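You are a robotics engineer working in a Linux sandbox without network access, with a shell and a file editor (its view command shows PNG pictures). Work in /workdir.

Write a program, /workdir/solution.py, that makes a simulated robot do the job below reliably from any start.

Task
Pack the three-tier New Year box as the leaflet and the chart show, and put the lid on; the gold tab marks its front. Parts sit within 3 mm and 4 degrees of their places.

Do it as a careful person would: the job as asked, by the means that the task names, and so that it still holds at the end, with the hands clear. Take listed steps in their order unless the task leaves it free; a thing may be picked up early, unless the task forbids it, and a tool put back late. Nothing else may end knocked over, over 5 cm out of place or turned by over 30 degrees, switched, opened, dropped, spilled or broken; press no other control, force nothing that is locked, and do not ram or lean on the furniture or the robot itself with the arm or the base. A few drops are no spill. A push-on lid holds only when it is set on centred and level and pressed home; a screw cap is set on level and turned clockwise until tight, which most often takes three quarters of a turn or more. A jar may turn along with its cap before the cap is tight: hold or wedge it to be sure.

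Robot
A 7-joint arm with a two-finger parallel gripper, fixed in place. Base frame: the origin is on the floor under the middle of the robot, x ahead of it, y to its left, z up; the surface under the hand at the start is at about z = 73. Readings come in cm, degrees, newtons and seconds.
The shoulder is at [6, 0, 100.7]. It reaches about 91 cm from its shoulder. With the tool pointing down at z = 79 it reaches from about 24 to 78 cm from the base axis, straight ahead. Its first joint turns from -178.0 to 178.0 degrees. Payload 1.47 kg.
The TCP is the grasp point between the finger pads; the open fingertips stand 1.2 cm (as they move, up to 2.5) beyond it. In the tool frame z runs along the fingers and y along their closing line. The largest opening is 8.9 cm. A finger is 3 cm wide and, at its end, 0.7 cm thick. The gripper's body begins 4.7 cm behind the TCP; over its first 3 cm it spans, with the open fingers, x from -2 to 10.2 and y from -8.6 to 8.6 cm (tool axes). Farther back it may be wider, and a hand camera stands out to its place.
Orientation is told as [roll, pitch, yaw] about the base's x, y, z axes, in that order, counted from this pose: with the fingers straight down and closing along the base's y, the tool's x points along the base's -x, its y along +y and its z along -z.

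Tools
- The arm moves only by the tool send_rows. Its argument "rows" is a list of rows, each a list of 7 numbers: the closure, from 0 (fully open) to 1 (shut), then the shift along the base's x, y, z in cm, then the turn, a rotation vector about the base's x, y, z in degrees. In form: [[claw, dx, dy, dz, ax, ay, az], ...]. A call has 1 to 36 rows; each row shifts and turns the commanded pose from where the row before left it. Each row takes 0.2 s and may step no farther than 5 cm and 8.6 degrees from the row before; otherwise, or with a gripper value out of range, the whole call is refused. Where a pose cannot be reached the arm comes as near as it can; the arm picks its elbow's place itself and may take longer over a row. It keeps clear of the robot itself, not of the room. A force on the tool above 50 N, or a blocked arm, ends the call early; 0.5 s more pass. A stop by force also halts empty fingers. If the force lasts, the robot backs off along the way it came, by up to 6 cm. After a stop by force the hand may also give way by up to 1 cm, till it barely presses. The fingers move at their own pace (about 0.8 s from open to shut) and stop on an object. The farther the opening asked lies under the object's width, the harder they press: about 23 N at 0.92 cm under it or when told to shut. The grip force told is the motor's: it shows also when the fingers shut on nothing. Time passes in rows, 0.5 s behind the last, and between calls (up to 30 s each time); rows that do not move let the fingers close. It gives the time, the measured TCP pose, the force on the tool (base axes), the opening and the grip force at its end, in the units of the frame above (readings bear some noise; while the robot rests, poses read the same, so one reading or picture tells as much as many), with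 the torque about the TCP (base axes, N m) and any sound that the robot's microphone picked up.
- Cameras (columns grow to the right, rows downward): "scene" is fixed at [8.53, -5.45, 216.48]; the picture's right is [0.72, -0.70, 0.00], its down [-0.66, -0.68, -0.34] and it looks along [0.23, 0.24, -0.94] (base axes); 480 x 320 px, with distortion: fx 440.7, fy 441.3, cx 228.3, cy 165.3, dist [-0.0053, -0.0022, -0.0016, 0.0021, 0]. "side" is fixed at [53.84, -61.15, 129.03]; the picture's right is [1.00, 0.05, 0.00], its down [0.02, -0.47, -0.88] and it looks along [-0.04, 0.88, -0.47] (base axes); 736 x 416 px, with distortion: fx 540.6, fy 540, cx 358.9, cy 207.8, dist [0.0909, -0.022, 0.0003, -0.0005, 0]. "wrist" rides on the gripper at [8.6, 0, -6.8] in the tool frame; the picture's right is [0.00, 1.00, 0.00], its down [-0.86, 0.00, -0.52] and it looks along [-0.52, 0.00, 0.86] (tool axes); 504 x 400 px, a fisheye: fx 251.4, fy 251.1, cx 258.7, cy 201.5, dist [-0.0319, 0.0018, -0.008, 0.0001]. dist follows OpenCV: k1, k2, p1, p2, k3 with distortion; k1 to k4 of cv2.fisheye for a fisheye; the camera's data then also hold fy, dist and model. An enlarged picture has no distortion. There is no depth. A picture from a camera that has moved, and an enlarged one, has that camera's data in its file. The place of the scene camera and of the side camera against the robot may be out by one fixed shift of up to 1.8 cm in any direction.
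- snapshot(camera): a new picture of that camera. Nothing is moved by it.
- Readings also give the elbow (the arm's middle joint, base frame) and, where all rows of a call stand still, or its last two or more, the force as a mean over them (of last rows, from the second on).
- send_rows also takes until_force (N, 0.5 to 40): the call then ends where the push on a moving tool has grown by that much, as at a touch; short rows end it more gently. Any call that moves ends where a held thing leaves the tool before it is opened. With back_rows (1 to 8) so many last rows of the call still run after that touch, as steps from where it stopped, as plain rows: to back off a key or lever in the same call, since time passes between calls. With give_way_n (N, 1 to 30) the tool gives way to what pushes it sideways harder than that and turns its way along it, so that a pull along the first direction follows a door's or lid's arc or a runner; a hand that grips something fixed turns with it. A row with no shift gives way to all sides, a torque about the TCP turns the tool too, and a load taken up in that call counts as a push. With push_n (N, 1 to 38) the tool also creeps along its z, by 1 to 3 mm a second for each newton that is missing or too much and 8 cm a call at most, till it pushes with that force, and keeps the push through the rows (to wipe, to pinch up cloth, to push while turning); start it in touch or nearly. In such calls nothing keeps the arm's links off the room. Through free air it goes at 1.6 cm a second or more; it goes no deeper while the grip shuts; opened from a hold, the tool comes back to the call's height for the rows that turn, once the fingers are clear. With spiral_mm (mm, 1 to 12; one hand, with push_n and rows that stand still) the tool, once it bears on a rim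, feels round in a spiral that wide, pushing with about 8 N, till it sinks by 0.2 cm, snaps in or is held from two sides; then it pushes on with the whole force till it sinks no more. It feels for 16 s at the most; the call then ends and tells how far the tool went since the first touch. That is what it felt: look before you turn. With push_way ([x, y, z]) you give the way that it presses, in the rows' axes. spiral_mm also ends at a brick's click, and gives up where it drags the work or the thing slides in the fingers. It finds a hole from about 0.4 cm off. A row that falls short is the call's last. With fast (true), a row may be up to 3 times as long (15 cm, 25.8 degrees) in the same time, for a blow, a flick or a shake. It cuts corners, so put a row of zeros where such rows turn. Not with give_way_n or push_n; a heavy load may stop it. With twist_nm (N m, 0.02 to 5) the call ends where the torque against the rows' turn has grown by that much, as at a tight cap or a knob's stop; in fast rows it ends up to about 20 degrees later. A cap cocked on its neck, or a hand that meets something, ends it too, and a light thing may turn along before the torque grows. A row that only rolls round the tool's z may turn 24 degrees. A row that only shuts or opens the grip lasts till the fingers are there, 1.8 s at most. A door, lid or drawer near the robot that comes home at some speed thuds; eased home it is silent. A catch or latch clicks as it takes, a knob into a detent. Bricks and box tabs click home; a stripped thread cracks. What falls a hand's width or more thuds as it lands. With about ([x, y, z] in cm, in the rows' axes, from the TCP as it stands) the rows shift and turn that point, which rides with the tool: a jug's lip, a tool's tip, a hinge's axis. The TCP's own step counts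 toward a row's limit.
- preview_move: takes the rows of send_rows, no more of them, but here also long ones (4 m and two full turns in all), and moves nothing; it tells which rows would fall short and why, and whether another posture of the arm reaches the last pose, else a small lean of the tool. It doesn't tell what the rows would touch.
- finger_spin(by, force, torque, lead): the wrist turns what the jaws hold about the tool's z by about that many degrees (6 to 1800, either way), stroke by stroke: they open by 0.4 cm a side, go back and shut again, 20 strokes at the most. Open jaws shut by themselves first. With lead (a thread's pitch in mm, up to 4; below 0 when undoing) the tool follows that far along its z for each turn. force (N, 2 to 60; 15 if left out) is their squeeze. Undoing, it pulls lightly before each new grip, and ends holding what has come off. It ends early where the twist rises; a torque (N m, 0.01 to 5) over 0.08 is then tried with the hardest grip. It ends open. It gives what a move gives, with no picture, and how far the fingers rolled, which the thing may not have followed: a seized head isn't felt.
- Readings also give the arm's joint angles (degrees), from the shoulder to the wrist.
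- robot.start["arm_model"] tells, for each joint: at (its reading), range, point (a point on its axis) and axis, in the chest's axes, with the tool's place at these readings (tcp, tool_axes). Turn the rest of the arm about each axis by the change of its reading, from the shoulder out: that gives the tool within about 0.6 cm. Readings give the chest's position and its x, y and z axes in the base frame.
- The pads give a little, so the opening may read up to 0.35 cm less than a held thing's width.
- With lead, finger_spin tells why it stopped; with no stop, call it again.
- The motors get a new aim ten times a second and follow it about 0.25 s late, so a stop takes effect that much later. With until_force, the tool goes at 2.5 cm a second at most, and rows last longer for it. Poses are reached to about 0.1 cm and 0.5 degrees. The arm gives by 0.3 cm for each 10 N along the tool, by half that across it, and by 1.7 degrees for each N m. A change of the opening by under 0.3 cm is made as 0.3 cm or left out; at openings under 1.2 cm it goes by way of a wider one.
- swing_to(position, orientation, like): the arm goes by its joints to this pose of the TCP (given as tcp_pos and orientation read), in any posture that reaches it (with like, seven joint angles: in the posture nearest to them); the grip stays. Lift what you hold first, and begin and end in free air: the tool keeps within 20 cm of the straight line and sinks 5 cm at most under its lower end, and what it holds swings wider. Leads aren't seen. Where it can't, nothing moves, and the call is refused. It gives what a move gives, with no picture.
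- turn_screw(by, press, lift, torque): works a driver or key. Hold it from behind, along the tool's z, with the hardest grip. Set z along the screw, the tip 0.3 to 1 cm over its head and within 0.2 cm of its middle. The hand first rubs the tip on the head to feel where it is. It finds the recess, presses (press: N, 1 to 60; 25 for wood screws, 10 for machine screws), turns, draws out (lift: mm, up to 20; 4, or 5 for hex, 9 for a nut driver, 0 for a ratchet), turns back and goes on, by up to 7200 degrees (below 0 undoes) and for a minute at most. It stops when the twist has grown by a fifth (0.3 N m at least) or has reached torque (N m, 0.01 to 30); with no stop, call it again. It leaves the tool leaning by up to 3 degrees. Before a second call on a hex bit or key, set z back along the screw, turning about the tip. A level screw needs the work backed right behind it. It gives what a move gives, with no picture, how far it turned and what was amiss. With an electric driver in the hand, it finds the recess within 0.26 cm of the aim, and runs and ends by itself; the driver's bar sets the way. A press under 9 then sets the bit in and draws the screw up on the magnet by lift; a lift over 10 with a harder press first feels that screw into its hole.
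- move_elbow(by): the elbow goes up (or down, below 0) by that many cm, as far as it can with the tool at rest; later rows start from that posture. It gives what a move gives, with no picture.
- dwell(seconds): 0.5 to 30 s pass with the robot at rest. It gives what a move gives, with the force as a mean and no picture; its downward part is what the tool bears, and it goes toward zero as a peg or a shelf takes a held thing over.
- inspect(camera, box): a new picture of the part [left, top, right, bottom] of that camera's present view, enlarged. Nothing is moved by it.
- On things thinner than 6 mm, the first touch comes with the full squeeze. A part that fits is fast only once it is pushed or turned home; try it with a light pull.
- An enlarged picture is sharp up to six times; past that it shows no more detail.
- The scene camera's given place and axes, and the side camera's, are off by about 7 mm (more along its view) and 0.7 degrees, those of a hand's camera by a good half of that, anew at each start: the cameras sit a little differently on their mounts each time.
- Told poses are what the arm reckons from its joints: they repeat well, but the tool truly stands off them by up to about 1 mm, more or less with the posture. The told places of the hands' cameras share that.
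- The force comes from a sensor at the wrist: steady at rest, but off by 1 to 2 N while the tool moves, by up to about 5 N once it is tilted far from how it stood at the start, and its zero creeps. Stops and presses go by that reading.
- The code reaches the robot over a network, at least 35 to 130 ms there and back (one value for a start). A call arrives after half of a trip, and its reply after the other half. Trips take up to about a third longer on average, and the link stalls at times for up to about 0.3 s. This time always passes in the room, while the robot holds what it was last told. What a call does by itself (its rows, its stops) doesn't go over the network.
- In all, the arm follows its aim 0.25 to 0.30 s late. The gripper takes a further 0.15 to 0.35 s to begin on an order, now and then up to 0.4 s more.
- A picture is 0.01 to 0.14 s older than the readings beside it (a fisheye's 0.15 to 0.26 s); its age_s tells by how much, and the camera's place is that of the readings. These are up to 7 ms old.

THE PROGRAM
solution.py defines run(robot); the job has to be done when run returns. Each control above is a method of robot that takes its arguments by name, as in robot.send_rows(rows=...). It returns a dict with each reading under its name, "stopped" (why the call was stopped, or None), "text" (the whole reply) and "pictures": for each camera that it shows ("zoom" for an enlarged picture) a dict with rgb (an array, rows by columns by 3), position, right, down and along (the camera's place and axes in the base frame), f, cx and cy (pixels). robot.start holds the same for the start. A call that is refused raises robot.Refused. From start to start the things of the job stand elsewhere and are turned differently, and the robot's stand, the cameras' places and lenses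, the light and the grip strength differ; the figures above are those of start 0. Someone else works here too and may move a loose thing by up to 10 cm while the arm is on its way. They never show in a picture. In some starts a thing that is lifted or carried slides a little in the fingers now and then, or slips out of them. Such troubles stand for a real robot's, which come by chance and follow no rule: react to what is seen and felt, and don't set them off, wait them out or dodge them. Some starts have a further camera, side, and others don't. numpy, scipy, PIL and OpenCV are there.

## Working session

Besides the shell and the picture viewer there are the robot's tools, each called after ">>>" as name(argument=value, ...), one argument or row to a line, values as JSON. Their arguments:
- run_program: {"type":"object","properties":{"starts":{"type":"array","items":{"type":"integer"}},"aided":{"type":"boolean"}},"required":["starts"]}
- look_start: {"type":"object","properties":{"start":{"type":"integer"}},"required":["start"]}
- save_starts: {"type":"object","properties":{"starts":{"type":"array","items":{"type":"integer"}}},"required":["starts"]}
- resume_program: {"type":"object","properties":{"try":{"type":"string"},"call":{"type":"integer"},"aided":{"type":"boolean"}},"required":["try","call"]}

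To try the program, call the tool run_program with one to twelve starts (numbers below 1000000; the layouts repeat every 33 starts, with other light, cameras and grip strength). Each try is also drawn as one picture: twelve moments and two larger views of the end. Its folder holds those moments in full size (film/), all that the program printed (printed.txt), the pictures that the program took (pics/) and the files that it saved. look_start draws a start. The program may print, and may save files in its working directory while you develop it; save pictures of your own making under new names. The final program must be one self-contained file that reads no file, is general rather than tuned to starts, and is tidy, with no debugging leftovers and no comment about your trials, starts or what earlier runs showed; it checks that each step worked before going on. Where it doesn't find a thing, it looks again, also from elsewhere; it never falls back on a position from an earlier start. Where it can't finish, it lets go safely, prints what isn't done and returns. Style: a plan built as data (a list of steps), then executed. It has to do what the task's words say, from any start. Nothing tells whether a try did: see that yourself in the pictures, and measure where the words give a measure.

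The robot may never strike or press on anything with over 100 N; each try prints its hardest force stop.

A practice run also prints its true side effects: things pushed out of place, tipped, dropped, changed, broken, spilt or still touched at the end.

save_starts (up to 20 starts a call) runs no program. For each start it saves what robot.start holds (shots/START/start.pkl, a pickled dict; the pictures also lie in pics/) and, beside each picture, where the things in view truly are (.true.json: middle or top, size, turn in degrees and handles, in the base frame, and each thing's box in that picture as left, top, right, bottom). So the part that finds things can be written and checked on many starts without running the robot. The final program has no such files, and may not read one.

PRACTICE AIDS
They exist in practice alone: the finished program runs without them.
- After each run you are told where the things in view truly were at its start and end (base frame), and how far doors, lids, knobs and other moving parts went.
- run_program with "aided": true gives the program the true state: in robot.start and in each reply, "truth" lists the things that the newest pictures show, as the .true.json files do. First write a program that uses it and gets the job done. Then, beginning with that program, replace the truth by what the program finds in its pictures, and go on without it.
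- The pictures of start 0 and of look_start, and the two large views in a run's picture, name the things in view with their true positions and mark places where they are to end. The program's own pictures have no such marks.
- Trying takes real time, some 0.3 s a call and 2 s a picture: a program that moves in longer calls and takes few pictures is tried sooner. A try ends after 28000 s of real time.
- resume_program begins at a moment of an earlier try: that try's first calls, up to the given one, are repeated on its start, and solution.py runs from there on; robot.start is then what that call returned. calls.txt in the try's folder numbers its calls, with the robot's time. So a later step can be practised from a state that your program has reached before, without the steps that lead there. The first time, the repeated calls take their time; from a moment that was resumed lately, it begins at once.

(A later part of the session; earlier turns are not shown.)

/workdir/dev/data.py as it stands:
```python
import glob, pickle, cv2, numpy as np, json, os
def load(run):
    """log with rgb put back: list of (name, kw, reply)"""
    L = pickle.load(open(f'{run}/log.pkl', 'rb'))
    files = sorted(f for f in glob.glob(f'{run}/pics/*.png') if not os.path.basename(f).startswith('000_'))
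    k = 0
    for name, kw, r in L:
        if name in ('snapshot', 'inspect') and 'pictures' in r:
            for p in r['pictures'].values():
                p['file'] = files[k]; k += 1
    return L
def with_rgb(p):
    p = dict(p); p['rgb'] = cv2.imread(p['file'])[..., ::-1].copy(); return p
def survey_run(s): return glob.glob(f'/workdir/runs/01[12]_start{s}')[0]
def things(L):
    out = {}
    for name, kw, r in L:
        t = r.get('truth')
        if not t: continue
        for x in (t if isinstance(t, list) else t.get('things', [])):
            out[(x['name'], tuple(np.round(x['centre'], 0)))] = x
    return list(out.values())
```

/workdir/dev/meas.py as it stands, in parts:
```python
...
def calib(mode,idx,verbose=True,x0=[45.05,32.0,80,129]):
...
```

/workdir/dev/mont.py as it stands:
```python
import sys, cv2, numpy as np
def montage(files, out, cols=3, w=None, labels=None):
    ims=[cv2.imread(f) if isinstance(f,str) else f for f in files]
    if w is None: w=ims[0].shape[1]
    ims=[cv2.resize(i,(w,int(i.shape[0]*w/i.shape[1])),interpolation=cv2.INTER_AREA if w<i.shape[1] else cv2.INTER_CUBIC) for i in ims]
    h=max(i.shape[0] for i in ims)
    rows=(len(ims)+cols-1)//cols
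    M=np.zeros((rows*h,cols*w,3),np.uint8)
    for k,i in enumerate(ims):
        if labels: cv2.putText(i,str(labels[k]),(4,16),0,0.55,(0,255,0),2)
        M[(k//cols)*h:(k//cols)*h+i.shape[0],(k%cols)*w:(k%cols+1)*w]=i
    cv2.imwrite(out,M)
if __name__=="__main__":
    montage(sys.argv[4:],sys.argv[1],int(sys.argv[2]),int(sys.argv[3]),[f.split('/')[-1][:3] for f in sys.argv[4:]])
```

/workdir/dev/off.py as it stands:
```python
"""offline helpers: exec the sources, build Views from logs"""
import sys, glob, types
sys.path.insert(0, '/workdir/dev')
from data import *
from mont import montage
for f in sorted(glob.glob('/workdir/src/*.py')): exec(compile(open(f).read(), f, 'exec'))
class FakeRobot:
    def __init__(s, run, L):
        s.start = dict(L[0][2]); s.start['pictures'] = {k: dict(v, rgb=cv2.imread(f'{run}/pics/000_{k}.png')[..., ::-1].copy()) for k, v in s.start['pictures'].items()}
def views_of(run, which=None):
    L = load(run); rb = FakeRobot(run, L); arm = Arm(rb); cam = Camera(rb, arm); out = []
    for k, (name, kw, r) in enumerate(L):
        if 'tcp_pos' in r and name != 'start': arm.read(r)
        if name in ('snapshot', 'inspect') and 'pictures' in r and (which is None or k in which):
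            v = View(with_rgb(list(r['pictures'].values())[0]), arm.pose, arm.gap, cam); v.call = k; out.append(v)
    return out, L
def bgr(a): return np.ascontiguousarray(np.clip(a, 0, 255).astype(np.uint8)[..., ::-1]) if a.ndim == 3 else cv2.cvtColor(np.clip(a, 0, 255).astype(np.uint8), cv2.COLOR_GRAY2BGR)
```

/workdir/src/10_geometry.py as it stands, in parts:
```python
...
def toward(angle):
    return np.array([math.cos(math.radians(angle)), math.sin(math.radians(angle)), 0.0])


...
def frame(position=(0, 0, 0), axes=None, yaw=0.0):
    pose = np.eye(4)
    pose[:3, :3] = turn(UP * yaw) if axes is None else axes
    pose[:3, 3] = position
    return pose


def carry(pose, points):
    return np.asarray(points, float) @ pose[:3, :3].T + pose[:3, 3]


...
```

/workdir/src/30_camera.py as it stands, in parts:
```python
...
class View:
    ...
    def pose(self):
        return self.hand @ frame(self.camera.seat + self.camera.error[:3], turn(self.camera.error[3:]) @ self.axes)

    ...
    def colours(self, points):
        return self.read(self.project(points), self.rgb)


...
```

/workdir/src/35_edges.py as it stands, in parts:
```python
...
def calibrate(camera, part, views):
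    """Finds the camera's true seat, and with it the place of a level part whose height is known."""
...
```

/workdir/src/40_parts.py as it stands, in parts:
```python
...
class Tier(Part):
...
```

>>> run_program(
  starts=[0,2,4,5,7,8,10,13,14,17,20,22],
  aided=true,
)

```text
start 0: the program ran to its end; ended at 392 s after 331 calls; force stops 0; side effects: none; picture: runs/014_start0/film.png
truly, at the start (base frame, cm): footed bottom tier middle [45.3, 32.3, 76.5], turned 129.0 degrees; lacquer tier middle [24.7, 42.2, 75.9], turned -49.0 degrees; lacquer tier middle [41.5, 57.5, 75.9], turned -44.0 degrees; lacquer lid middle [28.1, 74.2, 74.6], turned -29.0 degrees; long divider middle [17.4, 59.7, 75.6], turned -49.0 degrees; long divider middle [15.2, 57.7, 75.6], turned -49.0 degrees; long divider middle [12.9, 55.7, 75.6], turned -49.0 degrees; long divider middle [10.7, 53.7, 75.6], turned -49.0 degrees; long divider middle [8.4, 51.7, 75.6], turned -49.0 degrees; short divider middle [6.0, 49.9, 75.6], turned -49.0 degrees; taro cup middle [82.1, 7.2, 75.8], turned -40.0 degrees; carrot cup middle [74.9, 15.1, 75.8], turned -50.0 degrees; lotus root cup middle [40.8, 11.1, 74.8], turned 72.0 degrees; kelp roll cup middle [79.7, 0.5, 75.4], turned 147.0 degrees; black bean cup middle [33.3, 22.6, 74.8], turned -164.0 degrees; chestnut cup middle [71.0, 33.3, 74.8], turned 170.0 degrees
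truly, at the end (base frame, cm): footed bottom tier middle [45.2, 32.3, 76.5], turned 129.0 degrees; lacquer tier middle [44.9, 32.1, 82.3], turned -51.0 degrees; lacquer tier middle [44.9, 32.2, 87.5], turned -51.0 degrees; lacquer lid middle [44.9, 32.2, 91.4], turned -51.0 degrees; long divider middle [17.4, 59.6, 75.6], turned -49.0 degrees; long divider middle [15.1, 57.6, 75.6], turned -49.0 degrees; long divider middle [12.9, 55.7, 75.6], turned -49.0 degrees; long divider middle [10.6, 53.7, 75.6], turned -49.0 degrees; long divider middle [8.4, 51.7, 75.6], turned -49.0 degrees; short divider middle [6.0, 49.9, 75.6], turned -49.0 degrees; taro cup middle [82.1, 7.2, 75.8], turned -40.0 degrees; carrot cup middle [74.9, 15.1, 75.8], turned -50.0 degrees; lotus root cup middle [37.9, 20.0, 74.8], turned 74.0 degrees; kelp roll cup middle [79.7, 0.5, 75.4], turned 147.0 degrees; black bean cup middle [44.3, 26.8, 76.9], turned -170.0 degrees; chestnut cup middle [71.0, 33.3, 74.8], turned 170.0 degrees

start 2: the program ran to its end; ended at 505 s after 401 calls; force stops 0; side effects: none; picture: runs/014_start2/film.png
truly, at the start (base frame, cm): footed bottom tier middle [44.4, 39.6, 76.5], turned -45.0 degrees; lacquer tier middle [22.1, 44.8, 75.9], turned -45.0 degrees; lacquer tier middle [38.0, 59.9, 75.9], turned -44.0 degrees; lacquer lid middle [22.4, 73.7, 74.6], turned -39.0 degrees; long divider middle [14.2, 62.9, 75.6], turned -48.0 degrees; long divider middle [11.9, 60.9, 75.6], turned -48.0 degrees; long divider middle [9.7, 58.9, 75.6], turned -48.0 degrees; long divider middle [7.4, 56.9, 75.6], turned -48.0 degrees; long divider middle [5.2, 54.9, 75.6], turned -48.0 degrees; short divider middle [2.8, 53.1, 75.6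], turned -48.0 degrees; taro cup middle [84.3, 24.0, 74.8], turned -25.0 degrees; carrot cup middle [62.8, 45.4, 74.8], turned 20.0 degrees; lotus root cup middle [69.6, 26.3, 75.8], turned 138.0 degrees; kelp roll cup middle [62.0, 21.3, 75.8], turned -179.0 degrees; black bean cup middle [37.9, 23.8, 74.8], turned -123.0 degrees; chestnut cup middle [45.7, 12.2, 74.8], turned -163.0 degrees
truly, at the end (base frame, cm): footed bottom tier middle [44.4, 39.6, 76.5], turned -45.0 degrees; lacquer tier middle [44.7, 39.9, 82.3], turned -45.0 degrees; lacquer tier middle [44.6, 39.9, 87.5], turned -45.0 degrees; lacquer lid middle [44.6, 39.8, 91.4], turned -45.0 degrees; long divider middle [14.2, 62.9, 75.6], turned -48.0 degrees; long divider middle [11.9, 60.9, 75.6], turned -48.0 degrees; long divider middle [9.7, 58.9, 75.6], turned -48.0 degrees; long divider middle [7.4, 56.9, 75.6], turned -48.0 degrees; long divider middle [5.2, 54.9, 75.6], turned -48.0 degrees; short divider middle [2.8, 53.1, 75.6], turned -48.0 degrees; taro cup middle [84.3, 24.0, 74.8], turned -25.0 degrees; carrot cup middle [62.8, 45.4, 74.8], turned 20.0 degrees; lotus root cup middle [49.9, 39.9, 76.9], turned 47.0 degrees; kelp roll cup middle [44.6, 45.2, 76.9], turned 167.0 degrees; black bean cup middle [44.7, 34.6, 76.9], turned 162.0 degrees; chestnut cup middle [39.4, 39.9, 76.9], turned -178.0 degrees

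start 4: the program ran to its end; ended at 484 s after 388 calls; force stops 0; side effects: none; picture: runs/014_start4/film.png
truly, at the start (base frame, cm): footed bottom tier middle [55.0, 5.7, 76.5], turned -88.0 degrees; lacquer tier middle [40.9, 25.7, 75.9], turned -5.0 degrees; lacquer tier middle [62.7, 25.5, 75.9], turned -11.0 degrees; lacquer lid middle [62.9, 48.9, 74.6], turned -84.0 degrees; long divider middle [49.9, 43.4, 75.6], turned -88.0 degrees; long divider middle [46.9, 43.3, 75.6], turned -88.0 degrees; long divider middle [43.9, 43.2, 75.6], turned -88.0 degrees; long divider middle [40.9, 43.1, 75.6], turned -88.0 degrees; long divider middle [37.9, 43.0, 75.6], turned -88.0 degrees; short divider middle [34.9, 43.1, 75.6], turned -88.0 degrees; taro cup middle [63.1, -33.9, 75.8], turned -42.0 degrees; carrot cup middle [38.9, 0.0, 74.8], turned -22.0 degrees; lotus root cup middle [51.2, -16.0, 75.8], turned 82.0 degrees; kelp roll cup middle [35.3, -34.4, 74.8], turned -100.0 degrees; black bean cup middle [51.1, -7.7, 75.8], turned -6.0 degrees; chestnut cup middle [69.7, 4.6, 74.8], turned 109.0 degrees
truly, at the end (base frame, cm): footed bottom tier middle [55.0, 5.7, 76.5], turned -88.0 degrees; lacquer tier middle [55.6, 5.8, 82.6], turned 2.0 degrees; lacquer tier middle [62.6, 25.8, 75.9], turned -10.0 degrees; lacquer lid middle [55.5, 5.7, 86.5], turned -88.0 degrees; long divider middle [49.9, 43.4, 75.6], turned -88.0 degrees; long divider middle [46.9, 43.3, 75.6], turned -88.0 degrees; long divider middle [43.9, 43.1, 75.6], turned -88.0 degrees; long divider middle [40.9, 43.1, 75.6], turned -88.0 degrees; long divider middle [37.8, 43.0, 75.6], turned -88.0 degrees; short divider middle [34.9, 43.1, 75.6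], turned -88.0 degrees; taro cup middle [64.0, -34.7, 75.8], turned -42.0 degrees; carrot cup middle [59.1, 9.7, 76.9], turned 55.0 degrees; lotus root cup middle [51.7, 1.8, 76.9], turned 55.0 degrees; kelp roll cup middle [51.5, 9.3, 76.9], turned -98.0 degrees; black bean cup middle [51.1, -7.7, 75.8], turned -6.0 degrees; chestnut cup middle [69.7, 4.6, 74.8], turned 109.0 degrees

start 5: the program ran to its end; ended at 513 s after 409 calls; force stops 0; side effects: none; picture: runs/014_start5/film.png
truly, at the start (base frame, cm): footed bottom tier middle [50.9, 1.8, 76.5], turned -84.0 degrees; lacquer tier middle [42.3, 21.0, 75.9], turned -90.0 degrees; lacquer tier middle [60.7, 21.1, 75.9], turned -88.0 degrees; lacquer lid middle [60.4, 39.4, 74.6], turned -90.0 degrees; long divider middle [49.0, 39.6, 75.6], turned -84.0 degrees; long divider middle [46.0, 39.3, 75.6], turned -84.0 degrees; long divider middle [43.0, 39.0, 75.6], turned -84.0 degrees; long divider middle [40.1, 38.6, 75.6], turned -84.0 degrees; long divider middle [37.1, 38.3, 75.6], turned -84.0 degrees; short divider middle [34.1, 38.2, 75.6], turned -84.0 degrees; taro cup middle [57.9, -39.8, 75.8], turned -110.0 degrees; carrot cup middle [64.3, -15.3, 75.8], turned 78.0 degrees; lotus root cup middle [38.3, -43.6, 75.4], turned -41.0 degrees; kelp roll cup middle [70.4, -22.3, 74.8], turned 177.0 degrees; black bean cup middle [56.0, -18.3, 75.8], turned -149.0 degrees; chestnut cup middle [70.3, -1.8, 74.8], turned -176.0 degrees
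truly, at the end (base frame, cm): footed bottom tier middle [50.9, 1.7, 76.5], turned -84.0 degrees; lacquer tier middle [51.3, 1.7, 82.3], turned -84.0 degrees; lacquer tier middle [51.4, 1.8, 87.5], turned -84.0 degrees; lacquer lid middle [51.4, 1.7, 91.4], turned -84.0 degrees; long divider middle [49.0, 39.7, 75.6], turned -84.0 degrees; long divider middle [46.0, 39.3, 75.6], turned -84.0 degrees; long divider middle [43.1, 39.0, 75.6], turned -84.0 degrees; long divider middle [40.1, 38.6, 75.6], turned -84.0 degrees; long divider middle [37.2, 38.3, 75.6], turned -84.0 degrees; short divider middle [34.1, 38.2, 75.6], turned -84.0 degrees; taro cup middle [55.4, -1.4, 76.9], turned 151.0 degrees; carrot cup middle [54.7, 5.9, 76.9], turned 54.0 degrees; lotus root cup middle [38.3, -43.6, 75.4], turned -41.0 degrees; kelp roll cup middle [48.0, -2.4, 76.9], turned 63.0 degrees; black bean cup middle [47.3, 5.1, 76.9], turned -173.0 degrees; chestnut cup middle [70.3, -1.8, 74.8], turned -176.0 degrees

start 7: the program ran to its end; ended at 543 s after 427 calls; force stops 0; side effects: none; picture: runs/014_start7/film.png
truly, at the start (base frame, cm): footed bottom tier middle [37.7, 15.5, 76.5], turned 105.0 degrees; lacquer tier middle [36.2, 37.8, 75.9], turned -91.0 degrees; lacquer tier middle [55.8, 36.0, 75.9], turned -90.0 degrees; lacquer lid middle [58.1, 54.8, 74.6], turned 91.0 degrees; long divider middle [45.8, 55.1, 75.6], turned -91.0 degrees; long divider middle [42.8, 55.2, 75.6], turned -91.0 degrees; long divider middle [39.8, 55.2, 75.6], turned -91.0 degrees; long divider middle [36.8, 55.3, 75.6], turned -91.0 degrees; long divider middle [33.8, 55.4, 75.6], turned -91.0 degrees; short divider middle [30.8, 55.6, 75.6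], turned -91.0 degrees; taro cup middle [47.9, -39.5, 74.8], turned 83.0 degrees; carrot cup middle [61.6, -12.5, 75.4], turned -67.0 degrees; lotus root cup middle [46.1, -26.5, 75.8], turned 8.0 degrees; kelp roll cup middle [62.7, 0.9, 74.8], turned 178.0 degrees; black bean cup middle [35.7, -8.0, 75.8], turned -38.0 degrees; chestnut cup middle [57.9, 12.5, 74.8], turned 165.0 degrees
truly, at the end (base frame, cm): footed bottom tier middle [37.7, 15.5, 76.5], turned 105.0 degrees; lacquer tier middle [37.3, 15.4, 82.3], turned -165.0 degrees; lacquer tier middle [37.3, 15.3, 87.5], turned -75.0 degrees; lacquer lid middle [37.3, 15.3, 91.4], turned 105.0 degrees; long divider middle [45.8, 55.2, 75.6], turned -91.0 degrees; long divider middle [42.8, 55.2, 75.6], turned -91.0 degrees; long divider middle [39.8, 55.3, 75.6], turned -91.0 degrees; long divider middle [36.8, 55.3, 75.6], turned -91.0 degrees; long divider middle [33.8, 55.2, 75.6], turned -91.0 degrees; short divider middle [30.8, 55.6, 75.6], turned -91.0 degrees; taro cup middle [32.7, 18.0, 76.9], turned 95.0 degrees; carrot cup middle [61.7, -12.5, 75.4], turned -68.0 degrees; lotus root cup middle [34.7, 10.8, 76.9], turned -171.0 degrees; kelp roll cup middle [39.9, 19.9, 76.9], turned -36.0 degrees; black bean cup middle [41.9, 12.7, 76.9], turned -54.0 degrees; chestnut cup middle [57.9, 12.5, 74.8], turned 165.0 degrees

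start 8: the program ran to its end; ended at 486 s after 390 calls; force stops 0; side effects: none; picture: runs/014_start8/film.png
truly, at the start (base frame, cm): footed bottom tier middle [46.4, 32.2, 76.5], turned -49.0 degrees; lacquer tier middle [20.4, 36.9, 75.9], turned -49.0 degrees; lacquer tier middle [34.7, 48.7, 75.9], turned -130.0 degrees; lacquer lid middle [23.4, 67.1, 74.6], turned 37.0 degrees; long divider middle [13.1, 58.9, 75.6], turned -45.0 degrees; long divider middle [11.0, 56.8, 75.6], turned -45.0 degrees; long divider middle [8.8, 54.7, 75.6], turned -45.0 degrees; long divider middle [6.7, 52.6, 75.6], turned -45.0 degrees; long divider middle [4.6, 50.5, 75.6], turned -45.0 degrees; short divider middle [2.3, 48.5, 75.6], turned -45.0 degrees; taro cup middle [89.3, 5.0, 74.8], turned -91.0 degrees; carrot cup middle [72.1, 14.5, 75.8], turned -45.0 degrees; lotus root cup middle [29.8, 26.8, 74.8], turned 133.0 degrees; kelp roll cup middle [51.5, -2.2, 74.8], turned -178.0 degrees; black bean cup middle [51.0, 10.7, 75.8], turned 31.0 degrees; chestnut cup middle [67.4, 5.6, 75.8], turned -107.0 degrees
truly, at the end (base frame, cm): footed bottom tier middle [46.4, 32.2, 76.5], turned -49.0 degrees; lacquer tier middle [46.8, 32.4, 82.3], turned -49.0 degrees; lacquer tier middle [46.7, 32.5, 87.5], turned -139.0 degrees; lacquer lid middle [46.8, 32.5, 91.4], turned 41.0 degrees; long divider middle [13.1, 58.9, 75.6], turned -46.0 degrees; long divider middle [11.0, 56.8, 75.6], turned -45.0 degrees; long divider middle [8.9, 54.6, 75.6], turned -45.0 degrees; long divider middle [6.7, 52.6, 75.6], turned -45.0 degrees; long divider middle [4.6, 50.5, 75.6], turned -46.0 degrees; short divider middle [2.3, 48.5, 75.6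], turned -45.0 degrees; taro cup middle [89.3, 5.0, 74.8], turned -91.0 degrees; carrot cup middle [52.0, 32.1, 76.9], turned 26.0 degrees; lotus root cup middle [47.1, 37.8, 76.9], turned 54.0 degrees; kelp roll cup middle [46.4, 27.2, 76.9], turned 88.0 degrees; black bean cup middle [41.4, 32.9, 76.9], turned -168.0 degrees; chestnut cup middle [67.4, 5.6, 75.8], turned -107.0 degrees

start 10: the program ran to its end; ended at 472 s after 371 calls; force stops 0; side effects: none; picture: runs/014_start10/film.png
truly, at the start (base frame, cm): footed bottom tier middle [42.0, 37.8, 76.5], turned -44.0 degrees; lacquer tier middle [21.0, 47.5, 75.9], turned -46.0 degrees; lacquer tier middle [36.8, 59.8, 75.9], turned -53.0 degrees; lacquer lid middle [23.2, 74.9, 74.6], turned -51.0 degrees; long divider middle [12.7, 64.0, 75.6], turned -42.0 degrees; long divider middle [10.6, 61.8, 75.6], turned -42.0 degrees; long divider middle [8.6, 59.6, 75.6], turned -42.0 degrees; long divider middle [6.6, 57.4, 75.6], turned -42.0 degrees; long divider middle [4.6, 55.1, 75.6], turned -42.0 degrees; short divider middle [2.4, 53.0, 75.6], turned -42.0 degrees; taro cup middle [60.3, 43.5, 74.8], turned 123.0 degrees; carrot cup middle [36.8, 21.1, 74.8], turned -89.0 degrees; lotus root cup middle [49.7, 51.8, 74.8], turned -167.0 degrees; kelp roll cup middle [83.9, 5.5, 74.8], turned -16.0 degrees; black bean cup middle [69.3, -2.7, 75.3], turned 2.0 degrees; chestnut cup middle [51.4, 4.4, 74.8], turned -178.0 degrees
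truly, at the end (base frame, cm): footed bottom tier middle [39.3, 36.3, 76.5], turned -46.0 degrees; lacquer tier middle [39.6, 36.6, 82.3], turned -46.0 degrees; lacquer tier middle [39.6, 36.6, 87.5], turned -46.0 degrees; lacquer lid middle [39.6, 36.6, 91.4], turned -46.0 degrees; long divider middle [12.7, 64.0, 75.6], turned -42.0 degrees; long divider middle [10.6, 61.8, 75.6], turned -42.0 degrees; long divider middle [8.6, 59.6, 75.6], turned -42.0 degrees; long divider middle [6.6, 57.3, 75.6], turned -42.0 degrees; long divider middle [4.6, 55.2, 75.6], turned -42.0 degrees; short divider middle [2.4, 53.0, 75.6], turned -42.0 degrees; taro cup middle [60.3, 43.5, 74.8], turned 123.0 degrees; carrot cup middle [44.8, 36.5, 76.9], turned 179.0 degrees; lotus root cup middle [39.6, 42.0, 76.9], turned 118.0 degrees; kelp roll cup middle [83.9, 5.5, 74.8], turned -16.0 degrees; black bean cup middle [69.3, -2.7, 75.3], turned 2.0 degrees; chestnut cup middle [39.4, 31.3, 76.9], turned 91.0 degrees

start 13: the program ran to its end; ended at 417 s after 339 calls; force stops 0; side effects: none; picture: runs/014_start13/film.png
truly, at the start (base frame, cm): footed bottom tier middle [45.0, 39.4, 76.5], turned -42.0 degrees; lacquer tier middle [20.5, 46.3, 75.9], turned -38.0 degrees; lacquer tier middle [35.8, 58.8, 75.9], turned -47.0 degrees; lacquer lid middle [19.8, 74.9, 74.6], turned -37.0 degrees; long divider middle [11.9, 64.0, 75.6], turned -45.0 degrees; long divider middle [9.8, 61.9, 75.6], turned -45.0 degrees; long divider middle [7.7, 59.8, 75.6], turned -45.0 degrees; long divider middle [5.5, 57.7, 75.6], turned -45.0 degrees; long divider middle [3.4, 55.6, 75.6], turned -45.0 degrees; short divider middle [1.1, 53.6, 75.6],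 turned -45.0 degrees; taro cup middle [63.6, -5.8, 75.5], turned -127.0 degrees; carrot cup middle [70.3, 20.3, 75.8], turned -68.0 degrees; lotus root cup middle [34.0, 27.1, 74.8], turned -104.0 degrees; kelp roll cup middle [78.5, 14.3, 75.8], turned 64.0 degrees; black bean cup middle [80.2, 3.1, 74.8], turned -64.0 degrees; chestnut cup middle [43.2, 14.6, 75.4], turned -50.0 degrees
truly, at the end (base frame, cm): footed bottom tier middle [45.0, 39.5, 76.5], turned -42.0 degrees; lacquer tier middle [45.3, 39.8, 82.3], turned -42.0 degrees; lacquer tier middle [45.3, 39.9, 87.5], turned -42.0 degrees; lacquer lid middle [45.2, 39.9, 91.4], turned -42.0 degrees; long divider middle [11.9, 64.1, 75.6], turned -45.0 degrees; long divider middle [9.8, 61.9, 75.6], turned -45.0 degrees; long divider middle [7.8, 59.9, 75.6], turned -45.0 degrees; long divider middle [5.5, 57.7, 75.6], turned -45.0 degrees; long divider middle [3.3, 55.6, 75.6], turned -45.0 degrees; short divider middle [1.1, 53.6, 75.6], turned -45.0 degrees; taro cup middle [63.6, -5.8, 75.5], turned -127.0 degrees; carrot cup middle [50.6, 40.0, 76.9], turned -170.0 degrees; lotus root cup middle [40.8, 20.6, 74.8], turned -104.0 degrees; kelp roll cup middle [78.5, 14.3, 75.8], turned 64.0 degrees; black bean cup middle [80.2, 3.1, 74.8], turned -64.0 degrees; chestnut cup middle [43.2, 14.6, 75.4], turned -50.0 degrees

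start 14: the program ran to its end; ended at 510 s after 403 calls; force stops 0; side effects: none; picture: runs/014_start14/film.png
truly, at the start (base frame, cm): footed bottom tier middle [51.7, -4.3, 76.5], turned -92.0 degrees; lacquer tier middle [35.1, 17.1, 75.9], turned -91.0 degrees; lacquer tier middle [56.0, 18.3, 75.9], turned -76.0 degrees; lacquer lid middle [57.7, 41.2, 74.6], turned 167.0 degrees; long divider middle [44.3, 37.9, 75.6], turned -87.0 degrees; long divider middle [41.3, 37.8, 75.6], turned -87.0 degrees; long divider middle [38.3, 37.6, 75.6], turned -87.0 degrees; long divider middle [35.3, 37.4, 75.6], turned -87.0 degrees; long divider middle [32.3, 37.3, 75.6], turned -87.0 degrees; short divider middle [29.3, 37.3, 75.6], turned -87.0 degrees; taro cup middle [50.3, -28.8, 75.8], turned 14.0 degrees; carrot cup middle [68.1, -18.3, 74.8], turned -72.0 degrees; lotus root cup middle [35.5, -21.1, 75.8], turned 99.0 degrees; kelp roll cup middle [66.0, -45.0, 74.8], turned 51.0 degrees; black bean cup middle [33.1, -5.1, 74.8], turned -59.0 degrees; chestnut cup middle [28.5, -16.0, 74.8], turned 164.0 degrees
truly, at the end (base frame, cm): footed bottom tier middle [51.7, -4.3, 76.5], turned -92.0 degrees; lacquer tier middle [52.1, -4.3, 82.3], turned -92.0 degrees; lacquer tier middle [52.1, -4.3, 87.5], turned -92.0 degrees; lacquer lid middle [52.1, -4.3, 91.4], turned 88.0 degrees; long divider middle [44.3, 37.9, 75.6], turned -87.0 degrees; long divider middle [41.3, 37.8, 75.6], turned -87.0 degrees; long divider middle [38.3, 37.5, 75.6], turned -87.0 degrees; long divider middle [35.3, 37.4, 75.6], turned -87.0 degrees; long divider middle [32.3, 37.3, 75.6], turned -87.0 degrees; short divider middle [29.3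, 37.3, 75.6], turned -87.0 degrees; taro cup middle [55.7, -8.2, 76.9], turned -93.0 degrees; carrot cup middle [56.0, -0.7, 76.9], turned -120.0 degrees; lotus root cup middle [48.2, -7.9, 76.9], turned 22.0 degrees; kelp roll cup middle [66.0, -45.0, 74.8], turned 51.0 degrees; black bean cup middle [48.5, -0.4, 76.9], turned -91.0 degrees; chestnut cup middle [28.5, -16.0, 74.8], turned 164.0 degrees

start 17: the program ran to its end; ended at 494 s after 379 calls; force stops 0; side effects: none; picture: runs/014_start17/film.png
truly, at the start (base frame, cm): footed bottom tier middle [59.3, 5.3, 76.5], turned -89.0 degrees; lacquer tier middle [46.9, 26.0, 75.9], turned 168.0 degrees; lacquer tier middle [65.8, 26.0, 75.9], turned -90.0 degrees; lacquer lid middle [68.3, 43.6, 74.6], turned -180.0 degrees; long divider middle [55.0, 48.8, 75.6], turned -82.0 degrees; long divider middle [52.0, 48.4, 75.6], turned -82.0 degrees; long divider middle [49.0, 48.0, 75.6], turned -82.0 degrees; long divider middle [46.0, 47.6, 75.6], turned -82.0 degrees; long divider middle [43.1, 47.2, 75.6], turned -82.0 degrees; short divider middle [40.1, 47.0, 75.6], turned -82.0 degrees; taro cup middle [48.7, -8.2, 75.8], turned 110.0 degrees; carrot cup middle [59.8, -35.2, 75.8], turned -27.0 degrees; lotus root cup middle [40.0, -9.3, 74.8], turned 156.0 degrees; kelp roll cup middle [76.7, -17.3, 74.8], turned -151.0 degrees; black bean cup middle [59.9, -28.0, 75.8], turned 86.0 degrees; chestnut cup middle [41.8, 5.3, 74.8], turned -48.0 degrees
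truly, at the end (base frame, cm): footed bottom tier middle [59.3, 5.3, 76.5], turned -89.0 degrees; lacquer tier middle [59.7, 5.3, 82.3], turned -179.0 degrees; lacquer tier middle [59.7, 5.4, 87.5], turned -179.0 degrees; lacquer lid middle [59.7, 5.4, 91.4], turned -179.0 degrees; long divider middle [55.0, 48.8, 75.6], turned -82.0 degrees; long divider middle [52.0, 48.4, 75.6], turned -82.0 degrees; long divider middle [49.0, 48.0, 75.6], turned -82.0 degrees; long divider middle [46.0, 47.6, 75.6], turned -82.0 degrees; long divider middle [43.1, 47.2, 75.6], turned -82.0 degrees; short divider middle [40.1, 47.0, 75.6], turned -82.0 degrees; taro cup middle [63.6, 1.7, 76.9], turned -69.0 degrees; carrot cup middle [63.4, 9.2, 76.9], turned -41.0 degrees; lotus root cup middle [56.1, 1.7, 76.9], turned -54.0 degrees; kelp roll cup middle [76.7, -17.3, 74.8], turned -151.0 degrees; black bean cup middle [55.9, 9.0, 76.9], turned 72.0 degrees; chestnut cup middle [41.8, 5.3, 74.8], turned -48.0 degrees

start 20: the program ran to its end; ended at 514 s after 409 calls; force stops 0; side effects: none; picture: runs/014_start20/film.png
truly, at the start (base frame, cm): footed bottom tier middle [49.8, -10.9, 76.5], turned -88.0 degrees; lacquer tier middle [35.7, 9.6, 75.9], turned -81.0 degrees; lacquer tier middle [57.1, 9.7, 75.9], turned -80.0 degrees; lacquer lid middle [60.7, 36.3, 74.6], turned -177.0 degrees; long divider middle [47.9, 28.1, 75.6], turned -90.0 degrees; long divider middle [44.9, 28.1, 75.6], turned -90.0 degrees; long divider middle [41.9, 28.1, 75.6], turned -90.0 degrees; long divider middle [38.9, 28.1, 75.6], turned -90.0 degrees; long divider middle [35.9, 28.1, 75.6], turned -90.0 degrees; short divider middle [32.9, 28.3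, 75.6], turned -90.0 degrees; taro cup middle [42.1, -24.8, 75.8], turned 160.0 degrees; carrot cup middle [66.7, -60.7, 74.8], turned -1.0 degrees; lotus root cup middle [30.9, -11.8, 74.8], turned -56.0 degrees; kelp roll cup middle [29.7, -37.4, 74.8], turned 108.0 degrees; black bean cup middle [51.6, -49.5, 75.8], turned 69.0 degrees; chestnut cup middle [54.6, -41.0, 75.8], turned 169.0 degrees
truly, at the end (base frame, cm): footed bottom tier middle [49.8, -10.9, 76.5], turned -88.0 degrees; lacquer tier middle [50.2, -10.8, 82.3], turned -88.0 degrees; lacquer tier middle [50.3, -10.9, 87.5], turned -88.0 degrees; lacquer lid middle [50.3, -10.8, 91.4], turned 92.0 degrees; long divider middle [47.9, 28.1, 75.6], turned -90.0 degrees; long divider middle [44.9, 28.1, 75.6], turned -90.0 degrees; long divider middle [42.0, 28.4, 75.6], turned -90.0 degrees; long divider middle [38.9, 28.1, 75.6], turned -90.0 degrees; long divider middle [35.9, 28.1, 75.6], turned -90.0 degrees; short divider middle [32.9, 28.3, 75.6], turned -90.0 degrees; taro cup middle [54.2, -14.4, 76.9], turned 57.0 degrees; carrot cup middle [66.7, -60.7, 74.8], turned -1.0 degrees; lotus root cup middle [53.8, -6.9, 76.9], turned -158.0 degrees; kelp roll cup middle [46.5, -14.7, 76.9], turned 35.0 degrees; black bean cup middle [46.4, -7.2, 76.9], turned -19.0 degrees; chestnut cup middle [54.6, -41.0, 75.8], turned 169.0 degrees

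start 22: the program ran to its end; ended at 487 s after 373 calls; force stops 0; side effects: none; picture: runs/014_start22/film.png
truly, at the start (base frame, cm): footed bottom tier middle [39.2, 33.6, 76.5], turned -46.0 degrees; lacquer tier middle [18.6, 41.2, 75.9], turned -45.0 degrees; lacquer tier middle [33.4, 55.8, 75.9], turned -44.0 degrees; lacquer lid middle [17.6, 69.1, 74.6], turned -34.0 degrees; long divider middle [11.4, 57.8, 75.6], turned -48.0 degrees; long divider middle [9.1, 55.8, 75.6], turned -48.0 degrees; long divider middle [6.9, 53.8, 75.6], turned -48.0 degrees; long divider middle [4.7, 51.8, 75.6], turned -48.0 degrees; long divider middle [2.4, 49.8, 75.6], turned -48.0 degrees; short divider middle [0.1, 47.9, 75.6], turned -48.0 degrees; taro cup middle [72.5, 26.6, 74.8], turned 21.0 degrees; carrot cup middle [59.4, 40.0, 74.8], turned -123.0 degrees; lotus root cup middle [70.4, -8.7, 74.8], turned 50.0 degrees; kelp roll cup middle [78.6, 15.1, 75.5], turned -100.0 degrees; black bean cup middle [27.9, 24.1, 74.8], turned 29.0 degrees; chestnut cup middle [78.3, -1.2, 74.8], turned -118.0 degrees
truly, at the end (base frame, cm): footed bottom tier middle [39.2, 33.6, 76.5], turned -46.0 degrees; lacquer tier middle [39.4, 33.8, 82.3], turned -136.0 degrees; lacquer tier middle [39.6, 33.8, 87.5], turned -46.0 degrees; lacquer lid middle [39.5, 33.9, 91.4], turned -46.0 degrees; long divider middle [11.3, 57.9, 75.6], turned -48.0 degrees; long divider middle [9.1, 55.8, 75.6], turned -48.0 degrees; long divider middle [6.9, 53.9, 75.6], turned -48.0 degrees; long divider middle [4.7, 51.8, 75.6], turned -48.0 degrees; long divider middle [2.4, 49.8, 75.6], turned -48.0 degrees; short divider middle [0.1, 48.0, 75.6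], turned -48.0 degrees; taro cup middle [72.5, 26.6, 74.8], turned 21.0 degrees; carrot cup middle [44.9, 33.9, 76.9], turned 115.0 degrees; lotus root cup middle [39.6, 39.3, 76.9], turned 64.0 degrees; kelp roll cup middle [78.6, 15.1, 75.5], turned -100.0 degrees; black bean cup middle [39.4, 28.6, 76.9], turned -2.0 degrees; chestnut cup middle [78.3, -1.2, 74.8], turned -118.0 degrees
```

```bash
cd /workdir; cat > dev/slips.py <<'EOF'
import re,glob,sys,numpy as np
for f in sorted(glob.glob(f'/workdir/runs/{sys.argv[1]}_start*/printed.txt'),key=lambda f:int(f.split('start')[1].split('/')[0])):
    print('==',f.split('/')[-2]); ref=None; n=0
    for l in open(f):
        l=l.strip()
        if l.startswith('calib') or 'MOVED' in l or 'unreach' in l or 'real time' in l: print('  ',l[:130])
        if 'stopped' in l and 'as was asked' not in l: print('  ',re.sub(r'; the commanded.* at ',' at ',l)[:150])
        m=re.match(r'\[(\d+)\] (\w+) (.*) c (\[.*?\]) yaw (\S+) tilt (\S+) inhand \[(.*?)\] gap (\S+)',l)
        if not m: continue
        k,tag,name,c,yaw,tilt,ih,gap=m.groups(); ih=np.array(list(map(float,ih.split()))); tilt=min(float(tilt),180-float(tilt))
        if tag=='gripped': ref=(ih,tilt); n+=1
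        elif tag in('lifted','carried','back','low') and ref:
            if np.abs(ih-ref[0]).max()>0.25 or abs(tilt-ref[1])>1.5: print(f'   #{n} [{k}] {tag} {name} {c} d {np.round(ih-ref[0],1)} tilt {tilt} gap {gap}'); ref=(ih,tilt) if float(gap)>0.1 else None
EOF
python3 dev/slips.py 014
```

```text
== 014_start0
   calib 0.9333333333333333 [-0.16  0.39 -0.09  0.3   0.66  0.22] [44.99 31.9  80.  ] 38.314652115217264
   #4 [213] lifted lotus root cup [37.9, 20.0, 74.8] d [ 0.1  0.  11.8] tilt 0.0 gap 0.0
   real time 374 s, cpu 11 s, 332 calls
== 014_start2
   calib 0.9890202702702703 [ 0.14  0.48 -0.23  0.5   0.38 -0.62] [44.75 39.89 80.  ] 45.5171198560188
   real time 469 s, cpu 12 s, 402 calls
== 014_start4
   calib 0.8907996560619088 [ 0.41 -0.16 -0.18 -0.19  0.27  0.77] [55.28  5.54 80.  ] 1.51749007951325
   #4 [236] lifted taro cup [64.0, -34.7, 75.8] d [-0.2  1.1 10.8] tilt 0.0 gap 3.72
   [238] send_rows stopped: stopped in row 1: the held thing left the tool at [63.15, -33.88, 88.01] F [-0.1, 0.2, -0.8] M [-0.03, -0.03, 0.0]
   [355] send_rows stopped: stopped in row 5: the held thing left the tool at [64.15, 32.91, 87.71] F [0.1, 0.2, -1.3] M [-0.03, 0.0, 0.01]
   #9 [356] lifted lacquer tier [62.6, 25.8, 75.9] d [-0.1 -0.1  8. ] tilt 0.0 gap 0.0
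   real time 437 s, cpu 12 s, 389 calls
== 014_start5
   calib 0.9468354430379747 [-0.2   0.07 -0.17 -0.11 -0.04  0.28] [51.28  1.8  80.  ] 5.066240036553667
   real time 479 s, cpu 12 s, 410 calls
== 014_start7
   calib 0.9771766694843618 [-0.34  0.25 -0.05  0.18 -0.12  0.31] [37.34 15.47 80.  ] 14.857086675457785
   #3 [232] lifted long divider [33.8, 55.4, 84.7] d [-0.   0.   0.5] tilt 0.0 gap 0.4
   real time 507 s, cpu 12 s, 428 calls
== 014_start8
   calib 0.9373956594323873 [-0.63  0.25  0.03  0.28 -0.37  0.17] [46.65 32.42 80.  ] 41.12407871095752
   real time 462 s, cpu 12 s, 391 calls
== 014_start10
   calib 0.35245220282626766 [-0.52  0.07 -0.32 -0.01  0.15 -0.76] [41.77 38.7  80.  ] 43.634905661851754
   MOVED footed bottom tier [42.0, 37.8, 76.5] -> [39.3, 36.3, 76.5] -46.0 0 call 140
   real time 441 s, cpu 12 s, 372 calls
== 014_start13
   calib 0.9475908706677938 [ 0.39  0.1  -0.37  0.33 -0.15  0.16] [45.31 39.76 80.  ] 48.346305153123915
   #5 [246] lifted lotus root cup [40.8, 20.6, 74.8] d [ 0.   0.  11.8] tilt 0.0 gap 0.0
   real time 403 s, cpu 11 s, 340 calls
== 014_start14
   calib 0.9852430555555556 [-0.27  0.    0.57 -0.35  0.21  0.02] [52.11 -4.38 80.  ] -1.9371560755636255
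   #1 [156] lifted long divider [44.3, 37.9, 84.9] d [0.  0.  0.3] tilt 0.0 gap 0.41
   #1 [159] carried long divider [52.1, -4.3, 84.4] d [0.  0.  0.3] tilt 0.0 gap 0.41
   #10 [395] carried lacquer lid [52.1, -4.3, 97.3] d [0.  0.1 0.5] tilt 1.0 gap 2.32
   real time 487 s, cpu 12 s, 404 calls
== 014_start17
   calib 0.9715447154471545 [-0.16  0.01 -1.29  0.21  0.1  -0.61] [59.66  5.24 80.  ] 0.542982128658717
   real time 459 s, cpu 12 s, 380 calls
== 014_start20
   calib 0.985494880546075 [ 0.32  0.24 -0.22  0.11  0.21  0.15] [ 50.1  -10.94  80.  ] 1.252676892321029
   real time 478 s, cpu 12 s, 410 calls
== 014_start22
   calib 0.9523404255319149 [ 0.4   0.4   0.13 -0.03 -0.47 -0.38] [39.58 33.85 80.  ] 43.96116280912253
   real time 458 s, cpu 12 s, 374 calls
```

```bash
cd /workdir/dev; cat > trace.py <<'EOF'
import sys; from data import *
run=glob.glob(f'/workdir/runs/{sys.argv[1]}')[0]; L=load(run); key=sys.argv[4] if len(sys.argv)>4 else None
for k in range(int(sys.argv[2]),min(len(L),int(sys.argv[3])+1)):
    n,kw,r=L[k]; t=[(x['centre'],x['yaw'],x['tilt']) for x in r.get('truth') or [] if key and key in x['name']]
    if 'tcp_pos' in r: print(k,n,len(kw.get('rows',[])),'t',r['time'],r['tcp_pos'],r['orientation'],'gap',r['finger_gap'],'F',r['contact_force'],'M',r['moment'],'g',r['grasp_force'],(r['stopped'] or '')[8:48],t or '')
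    else: print(k,n,t)
EOF
python3 trace.py 014_start0 203 211 lotus; echo; python3 trace.py 014_start13 235 244 lotus; echo; python3 trace.py 014_start4 232 239 taro;  python3 trace.py 014_start4 353 356 'lacquer tier' | cut -c1-200; echo; python3 trace.py 014_start10 28 44 footed | cut -c1-100; python3 -c "
from data import *
L=load('/workdir/runs/014_start4'); print(L[355][2]['text']); print(L[235][1])"
```

```text
203 send_rows 1 t 256.3 [40.76, 11.12, 91.02] [-0.1, -0.1, -74.7] gap 7.0 F [0.1, 0.4, -0.1] M [-0.04, 0.01, -0.01] g 0.1  [([40.8, 11.1, 74.8], 72.0, 0)]
204 snapshot [([40.8, 11.1, 74.8], 72.0, 0)]
205 send_rows 3 t 257.5 [40.76, 11.12, 91.02] [-0.1, -0.1, -74.7] gap 7.0 F [0.0, 0.4, -0.1] M [-0.05, 0.0, -0.01] g 0.0  [([40.8, 11.1, 74.8], 72.0, 0)]
206 inspect [([40.8, 11.1, 74.8], 72.0, 0)]
207 send_rows 6 t 259.4 [40.87, 11.1, 81.21] [0.3, 0.1, -75.2] gap 7.0 F [0.2, 0.2, 0.0] M [-0.03, 0.02, 0.0] g 0.0  [([38.1, 19.5, 74.9], 74.0, 1)]
208 inspect [([37.9, 20.0, 74.8], 74.0, 0)]
209 send_rows 7 t 262.2 [40.81, 11.13, 76.22] [-0.1, -0.1, -75.2] gap 7.0 F [0.3, 0.2, 0.1] M [-0.02, 0.05, 0.0] g 0.1  [([37.9, 20.0, 74.8], 74.0, 0)]
210 send_rows 1 t 263.7 [40.8, 11.13, 76.22] [-0.1, 0.0, -75.2] gap 0.0 F [0.2, 0.3, 0.0] M [-0.03, 0.03, 0.0] g 18.8  [([37.9, 20.0, 74.8], 74.0, 0)]
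211 snapshot [([37.9, 20.0, 74.8], 74.0, 0)]

235 send_rows 12 t 304.7 [33.95, 27.1, 90.97] [-0.2, 0.1, -105.0] gap 5.05 F [0.1, -0.4, -0.5] M [0.06, 0.0, -0.01] g 0.0  [([34.0, 27.1, 74.8], -104.0, 0)]
236 send_rows 1 t 305.9 [33.95, 27.1, 90.97] [-0.2, 0.1, -105.0] gap 7.05 F [0.1, -0.5, -0.6] M [0.07, 0.0, 0.0] g 0.0  [([34.0, 27.1, 74.8], -104.0, 0)]
237 snapshot [([34.0, 27.1, 74.8], -104.0, 0)]
238 send_rows 3 t 307.2 [33.98, 27.09, 90.97] [0.1, -0.3, -105.0] gap 7.05 F [0.1, -0.1, -0.5] M [0.01, 0.0, -0.01] g 0.1  [([34.0, 27.1, 74.8], -104.0, 0)]
239 inspect [([34.0, 27.1, 74.8], -104.0, 0)]
240 send_rows 6 t 309.0 [34.04, 27.1, 81.23] [0.0, 0.2, -104.9] gap 7.05 F [0.5, 0.0, -0.4] M [-0.01, 0.07, 0.0] g 0.0  [([40.8, 20.6, 74.8], -104.0, 0)]
241 inspect [([40.8, 20.6, 74.8], -104.0, 0)]
242 send_rows 7 t 311.9 [33.98, 27.02, 76.17] [0.0, 0.1, -105.3] gap 7.05 F [0.2, -0.5, 0.0] M [0.07, 0.01, 0.0] g 0.1  [([40.8, 20.6, 74.8], -104.0, 0)]
243 send_rows 1 t 313.7 [33.97, 27.02, 76.18] [0.0, 0.1, -105.3] gap 0.0 F [0.3, -0.4, 0.1] M [0.06, 0.02, -0.01] g 21.5  [([40.8, 20.6, 74.8], -104.0, 0)]
244 snapshot [([40.8, 20.6, 74.8], -104.0, 0)]

232 send_rows 6 t 310.4 [63.07, -33.94, 77.28] [0.0, 0.0, -120.2] gap 6.96 F [0.2, -0.1, -0.3] M [0.01, 0.02, 0.01] g 0.0  [([63.1, -33.9, 75.8], -42.0, 0)]
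233 send_rows 1 t 312.5 [63.07, -33.94, 77.29] [0.0, 0.0, -120.2] gap 4.53 F [0.1, 0.1, -0.1] M [-0.03, -0.01, 0.01] g 20.6  [([63.1, -33.9, 75.9], -42.0, 0)]
234 snapshot [([63.1, -33.9, 75.9], -42.0, 0)]
235 send_rows 7 t 314.6 [63.12, -33.97, 88.0] [0.0, 0.0, -120.2] gap 3.72 F [-0.1, 0.0, -0.6] M [-0.01, -0.02, 0.0] g 1.3  [([64.0, -34.7, 75.8], -42.0, 0)]
236 snapshot [([64.0, -34.7, 75.8], -42.0, 0)]
237 inspect [([64.0, -34.7, 75.8], -42.0, 0)]
238 send_rows 13 t 315.2 [63.15, -33.88, 88.01] [0.1, 0.0, -120.2] gap 0.03 F [-0.1, 0.2, -0.8] M [-0.03, -0.03, 0.0] g 2.7 in row 1: the held thing left the tool;  [([64.0, -34.7, 75.8], -42.0, 0)]
239 snapshot [([64.0, -34.7, 75.8], -42.0, 0)]
353 send_rows 1 t 447.3 [64.16, 32.88, 79.67] [0.1, 0.0, 169.1] gap 0.48 F [-0.8, -0.3, -0.8] M [-0.06, -0.11, -0.07] g 19.5  [([55.6, 5.8, 82.6], 2.0, 2), ([62.7, 25.6, 75.9], -11.0, 0)]
354 snapshot [([55.6, 5.8, 82.6], 2.0, 2), ([62.7, 25.6, 75.9], -11.0, 0)]
355 send_rows 9 t 448.8 [64.15, 32.91, 87.71] [0.1, 0.0, 169.0] gap 0.0 F [0.1, 0.2, -1.3] M [-0.03, 0.0, 0.01] g 16.7 in row 5: the held thing left the tool;  [([55.6, 5.8, 82.6], 2.0, 2), ([62.6, 25
356 snapshot [([55.6, 5.8, 82.6], 2.0, 2), ([62.6, 25.8, 75.9], -10.0, 0)]

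28 send_rows 35 t 44.0 [41.47, 30.15, 95.09] [0.1, 0.3, 6.9] gap 8.88 F [0.0, -0.2, 0.0] M [0.04, -0
29 inspect [([42.0, 37.8, 76.5], -44.0, 0)]
30 send_rows 5 t 45.8 [42.35, 38.63, 86.96] [-0.1, -0.2, 6.7] gap 8.88 F [0.0, -0.1, -0.3] M [0.01, 
31 inspect [([39.3, 36.3, 76.5], -46.0, 0)]
32 send_rows 9 t 48.3 [42.38, 38.59, 87.01] [0.0, -0.1, -45.0] gap 8.88 F [0.0, 0.1, -0.2] M [-0.01,
33 inspect [([39.3, 36.3, 76.5], -46.0, 0)]
34 send_rows 5 t 50.2 [38.89, 42.13, 95.04] [0.0, -0.1, -45.0] gap 8.88 F [0.1, 0.1, -0.2] M [0.01, 
35 inspect [([39.3, 36.3, 76.5], -46.0, 0)]
36 send_rows 14 t 53.7 [45.84, 42.07, 95.05] [0.1, 0.0, -134.9] gap 8.88 F [0.0, 0.0, -0.2] M [0.0, 
37 inspect [([39.3, 36.3, 76.5], -46.0, 0)]
38 send_rows 5 t 55.5 [42.25, 38.62, 87.01] [0.1, 0.0, -134.9] gap 8.88 F [0.2, 0.0, -0.3] M [0.0, 0
39 inspect [([39.3, 36.3, 76.5], -46.0, 0)]
40 send_rows 14 t 59.0 [42.44, 38.65, 87.04] [-0.2, -0.1, 134.9] gap 8.88 F [0.0, 0.1, -0.2] M [0.0,
41 inspect [([39.3, 36.3, 76.5], -46.0, 0)]
42 send_rows 5 t 60.8 [45.76, 35.26, 94.97] [0.0, 0.0, 134.9] gap 8.88 F [0.2, 0.1, -0.1] M [0.0, 0.
43 inspect [([39.3, 36.3, 76.5], -46.0, 0)]
44 send_rows 3 t 62.5 [45.75, 35.18, 97.99] [0.0, 0.0, 134.9] gap 8.88 F [0.0, 0.0, -0.3] M [0.02, 0
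time: 448.8
tcp_pos: [64.15, 32.91, 87.71]
orientation: [0.1, 0.0, 169.0]
contact_force: [0.1, 0.2, -1.3]
moment: [-0.03, 0.0, 0.01]
finger_gap: 0.0
grasp_force: 16.7
joint angles: [44.3, 47.7, -24.8, 65.5, 19.2, 70.6, 31.4]
elbow: [25.39, 15.8, 116.9]
joints allow a turn about the tool's z of: [150.0, -220.0]
chest position: [0.0, 0.01, 100.7]
chest axes: [[1.0, 0.0, 0.0], [0.0, 1.0, 0.0], [0.0, 0.0, 1.0]]
stopped in row 5: the held thing left the tool; the commanded pose is now the measured one
{'rows': [[1.0, 0.0, 0.0, 1.7849999999999966, 0.0, 0.0, 0.0], [1.0, 0.0, 0.0, 1.7849999999999966, 0.0, 0.0, 0.0], [1.0, 0.0, 0.0, 1.7850000000000108, 0.0, 0.0, 0.0], [1.0, 0.0, 0.0, 1.7849999999999966, 0.0, 0.0, 0.0], [1.0, 0.0, 0.0, 1.7849999999999966, 0.0, 0.0, 0.0], [1.0, 0.0, 0.0, 1.7849999999999966, 0.0, 0.0, 0.0], [1.0, 0.0, 0.0, 0.0, 0.0, 0.0, 0.0]]}
```

```bash
cd /workdir/dev; cat >> off.py <<'EOF'
def tagged(s, batch='014'):
    """views of a collection run, with the camera calibrated"""
    run=f'/workdir/runs/{batch}_start{s}'; V,L=views_of(run); cam=V[0].camera
    for v in V: v.tag=L[v.call][2].get('tag'); v.truth=L[v.call][2].get('truth') or []
    C=[v for v in V if v.tag=='calib']; C=C[1:] if s==10 else C
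    t=[x for x in C[-1].truth if 'footed' in x['name']][0]
    bot=Tier('b',frame(np.r_[t['centre'][:2],80]-toward(t['yaw']-90)*0.4,yaw=t['yaw']))
    f=f'{run}/calib.pkl'
    if os.path.exists(f): cam.error,bot.pose=pickle.load(open(f,'rb'))
    else: calibrate(cam,bot,C); pickle.dump((cam.error,bot.pose),open(f,'wb'))
    return V,L,bot
S12=[0,2,4,5,7,8,10,13,14,17,20,22]
EOF
cat > t6.py <<'EOF'
from off import *
ims=[]
for s in S12:
    V,L,bot=tagged(s); C=[v for v in V if v.tag=='calib'][1 if s==10 else 0:]
    for q in range(4):
        side=bot.pose@frame(yaw=90*q)
        v=max(C,key=lambda v:-carry(np.linalg.inv(side),v.eye)[1])
        x,y=np.meshgrid(np.arange(-8,8,0.04),-np.arange(6.5,10.3,0.04))
        ims.append(bgr(255*(v.colours(carry(side,np.stack([x,y,0*x-6.1],-1)))/255)**0.7))
montage(ims,'/workdir/view/m.png',4)
EOF
python3 t6.py
```

```text
(no output)
```

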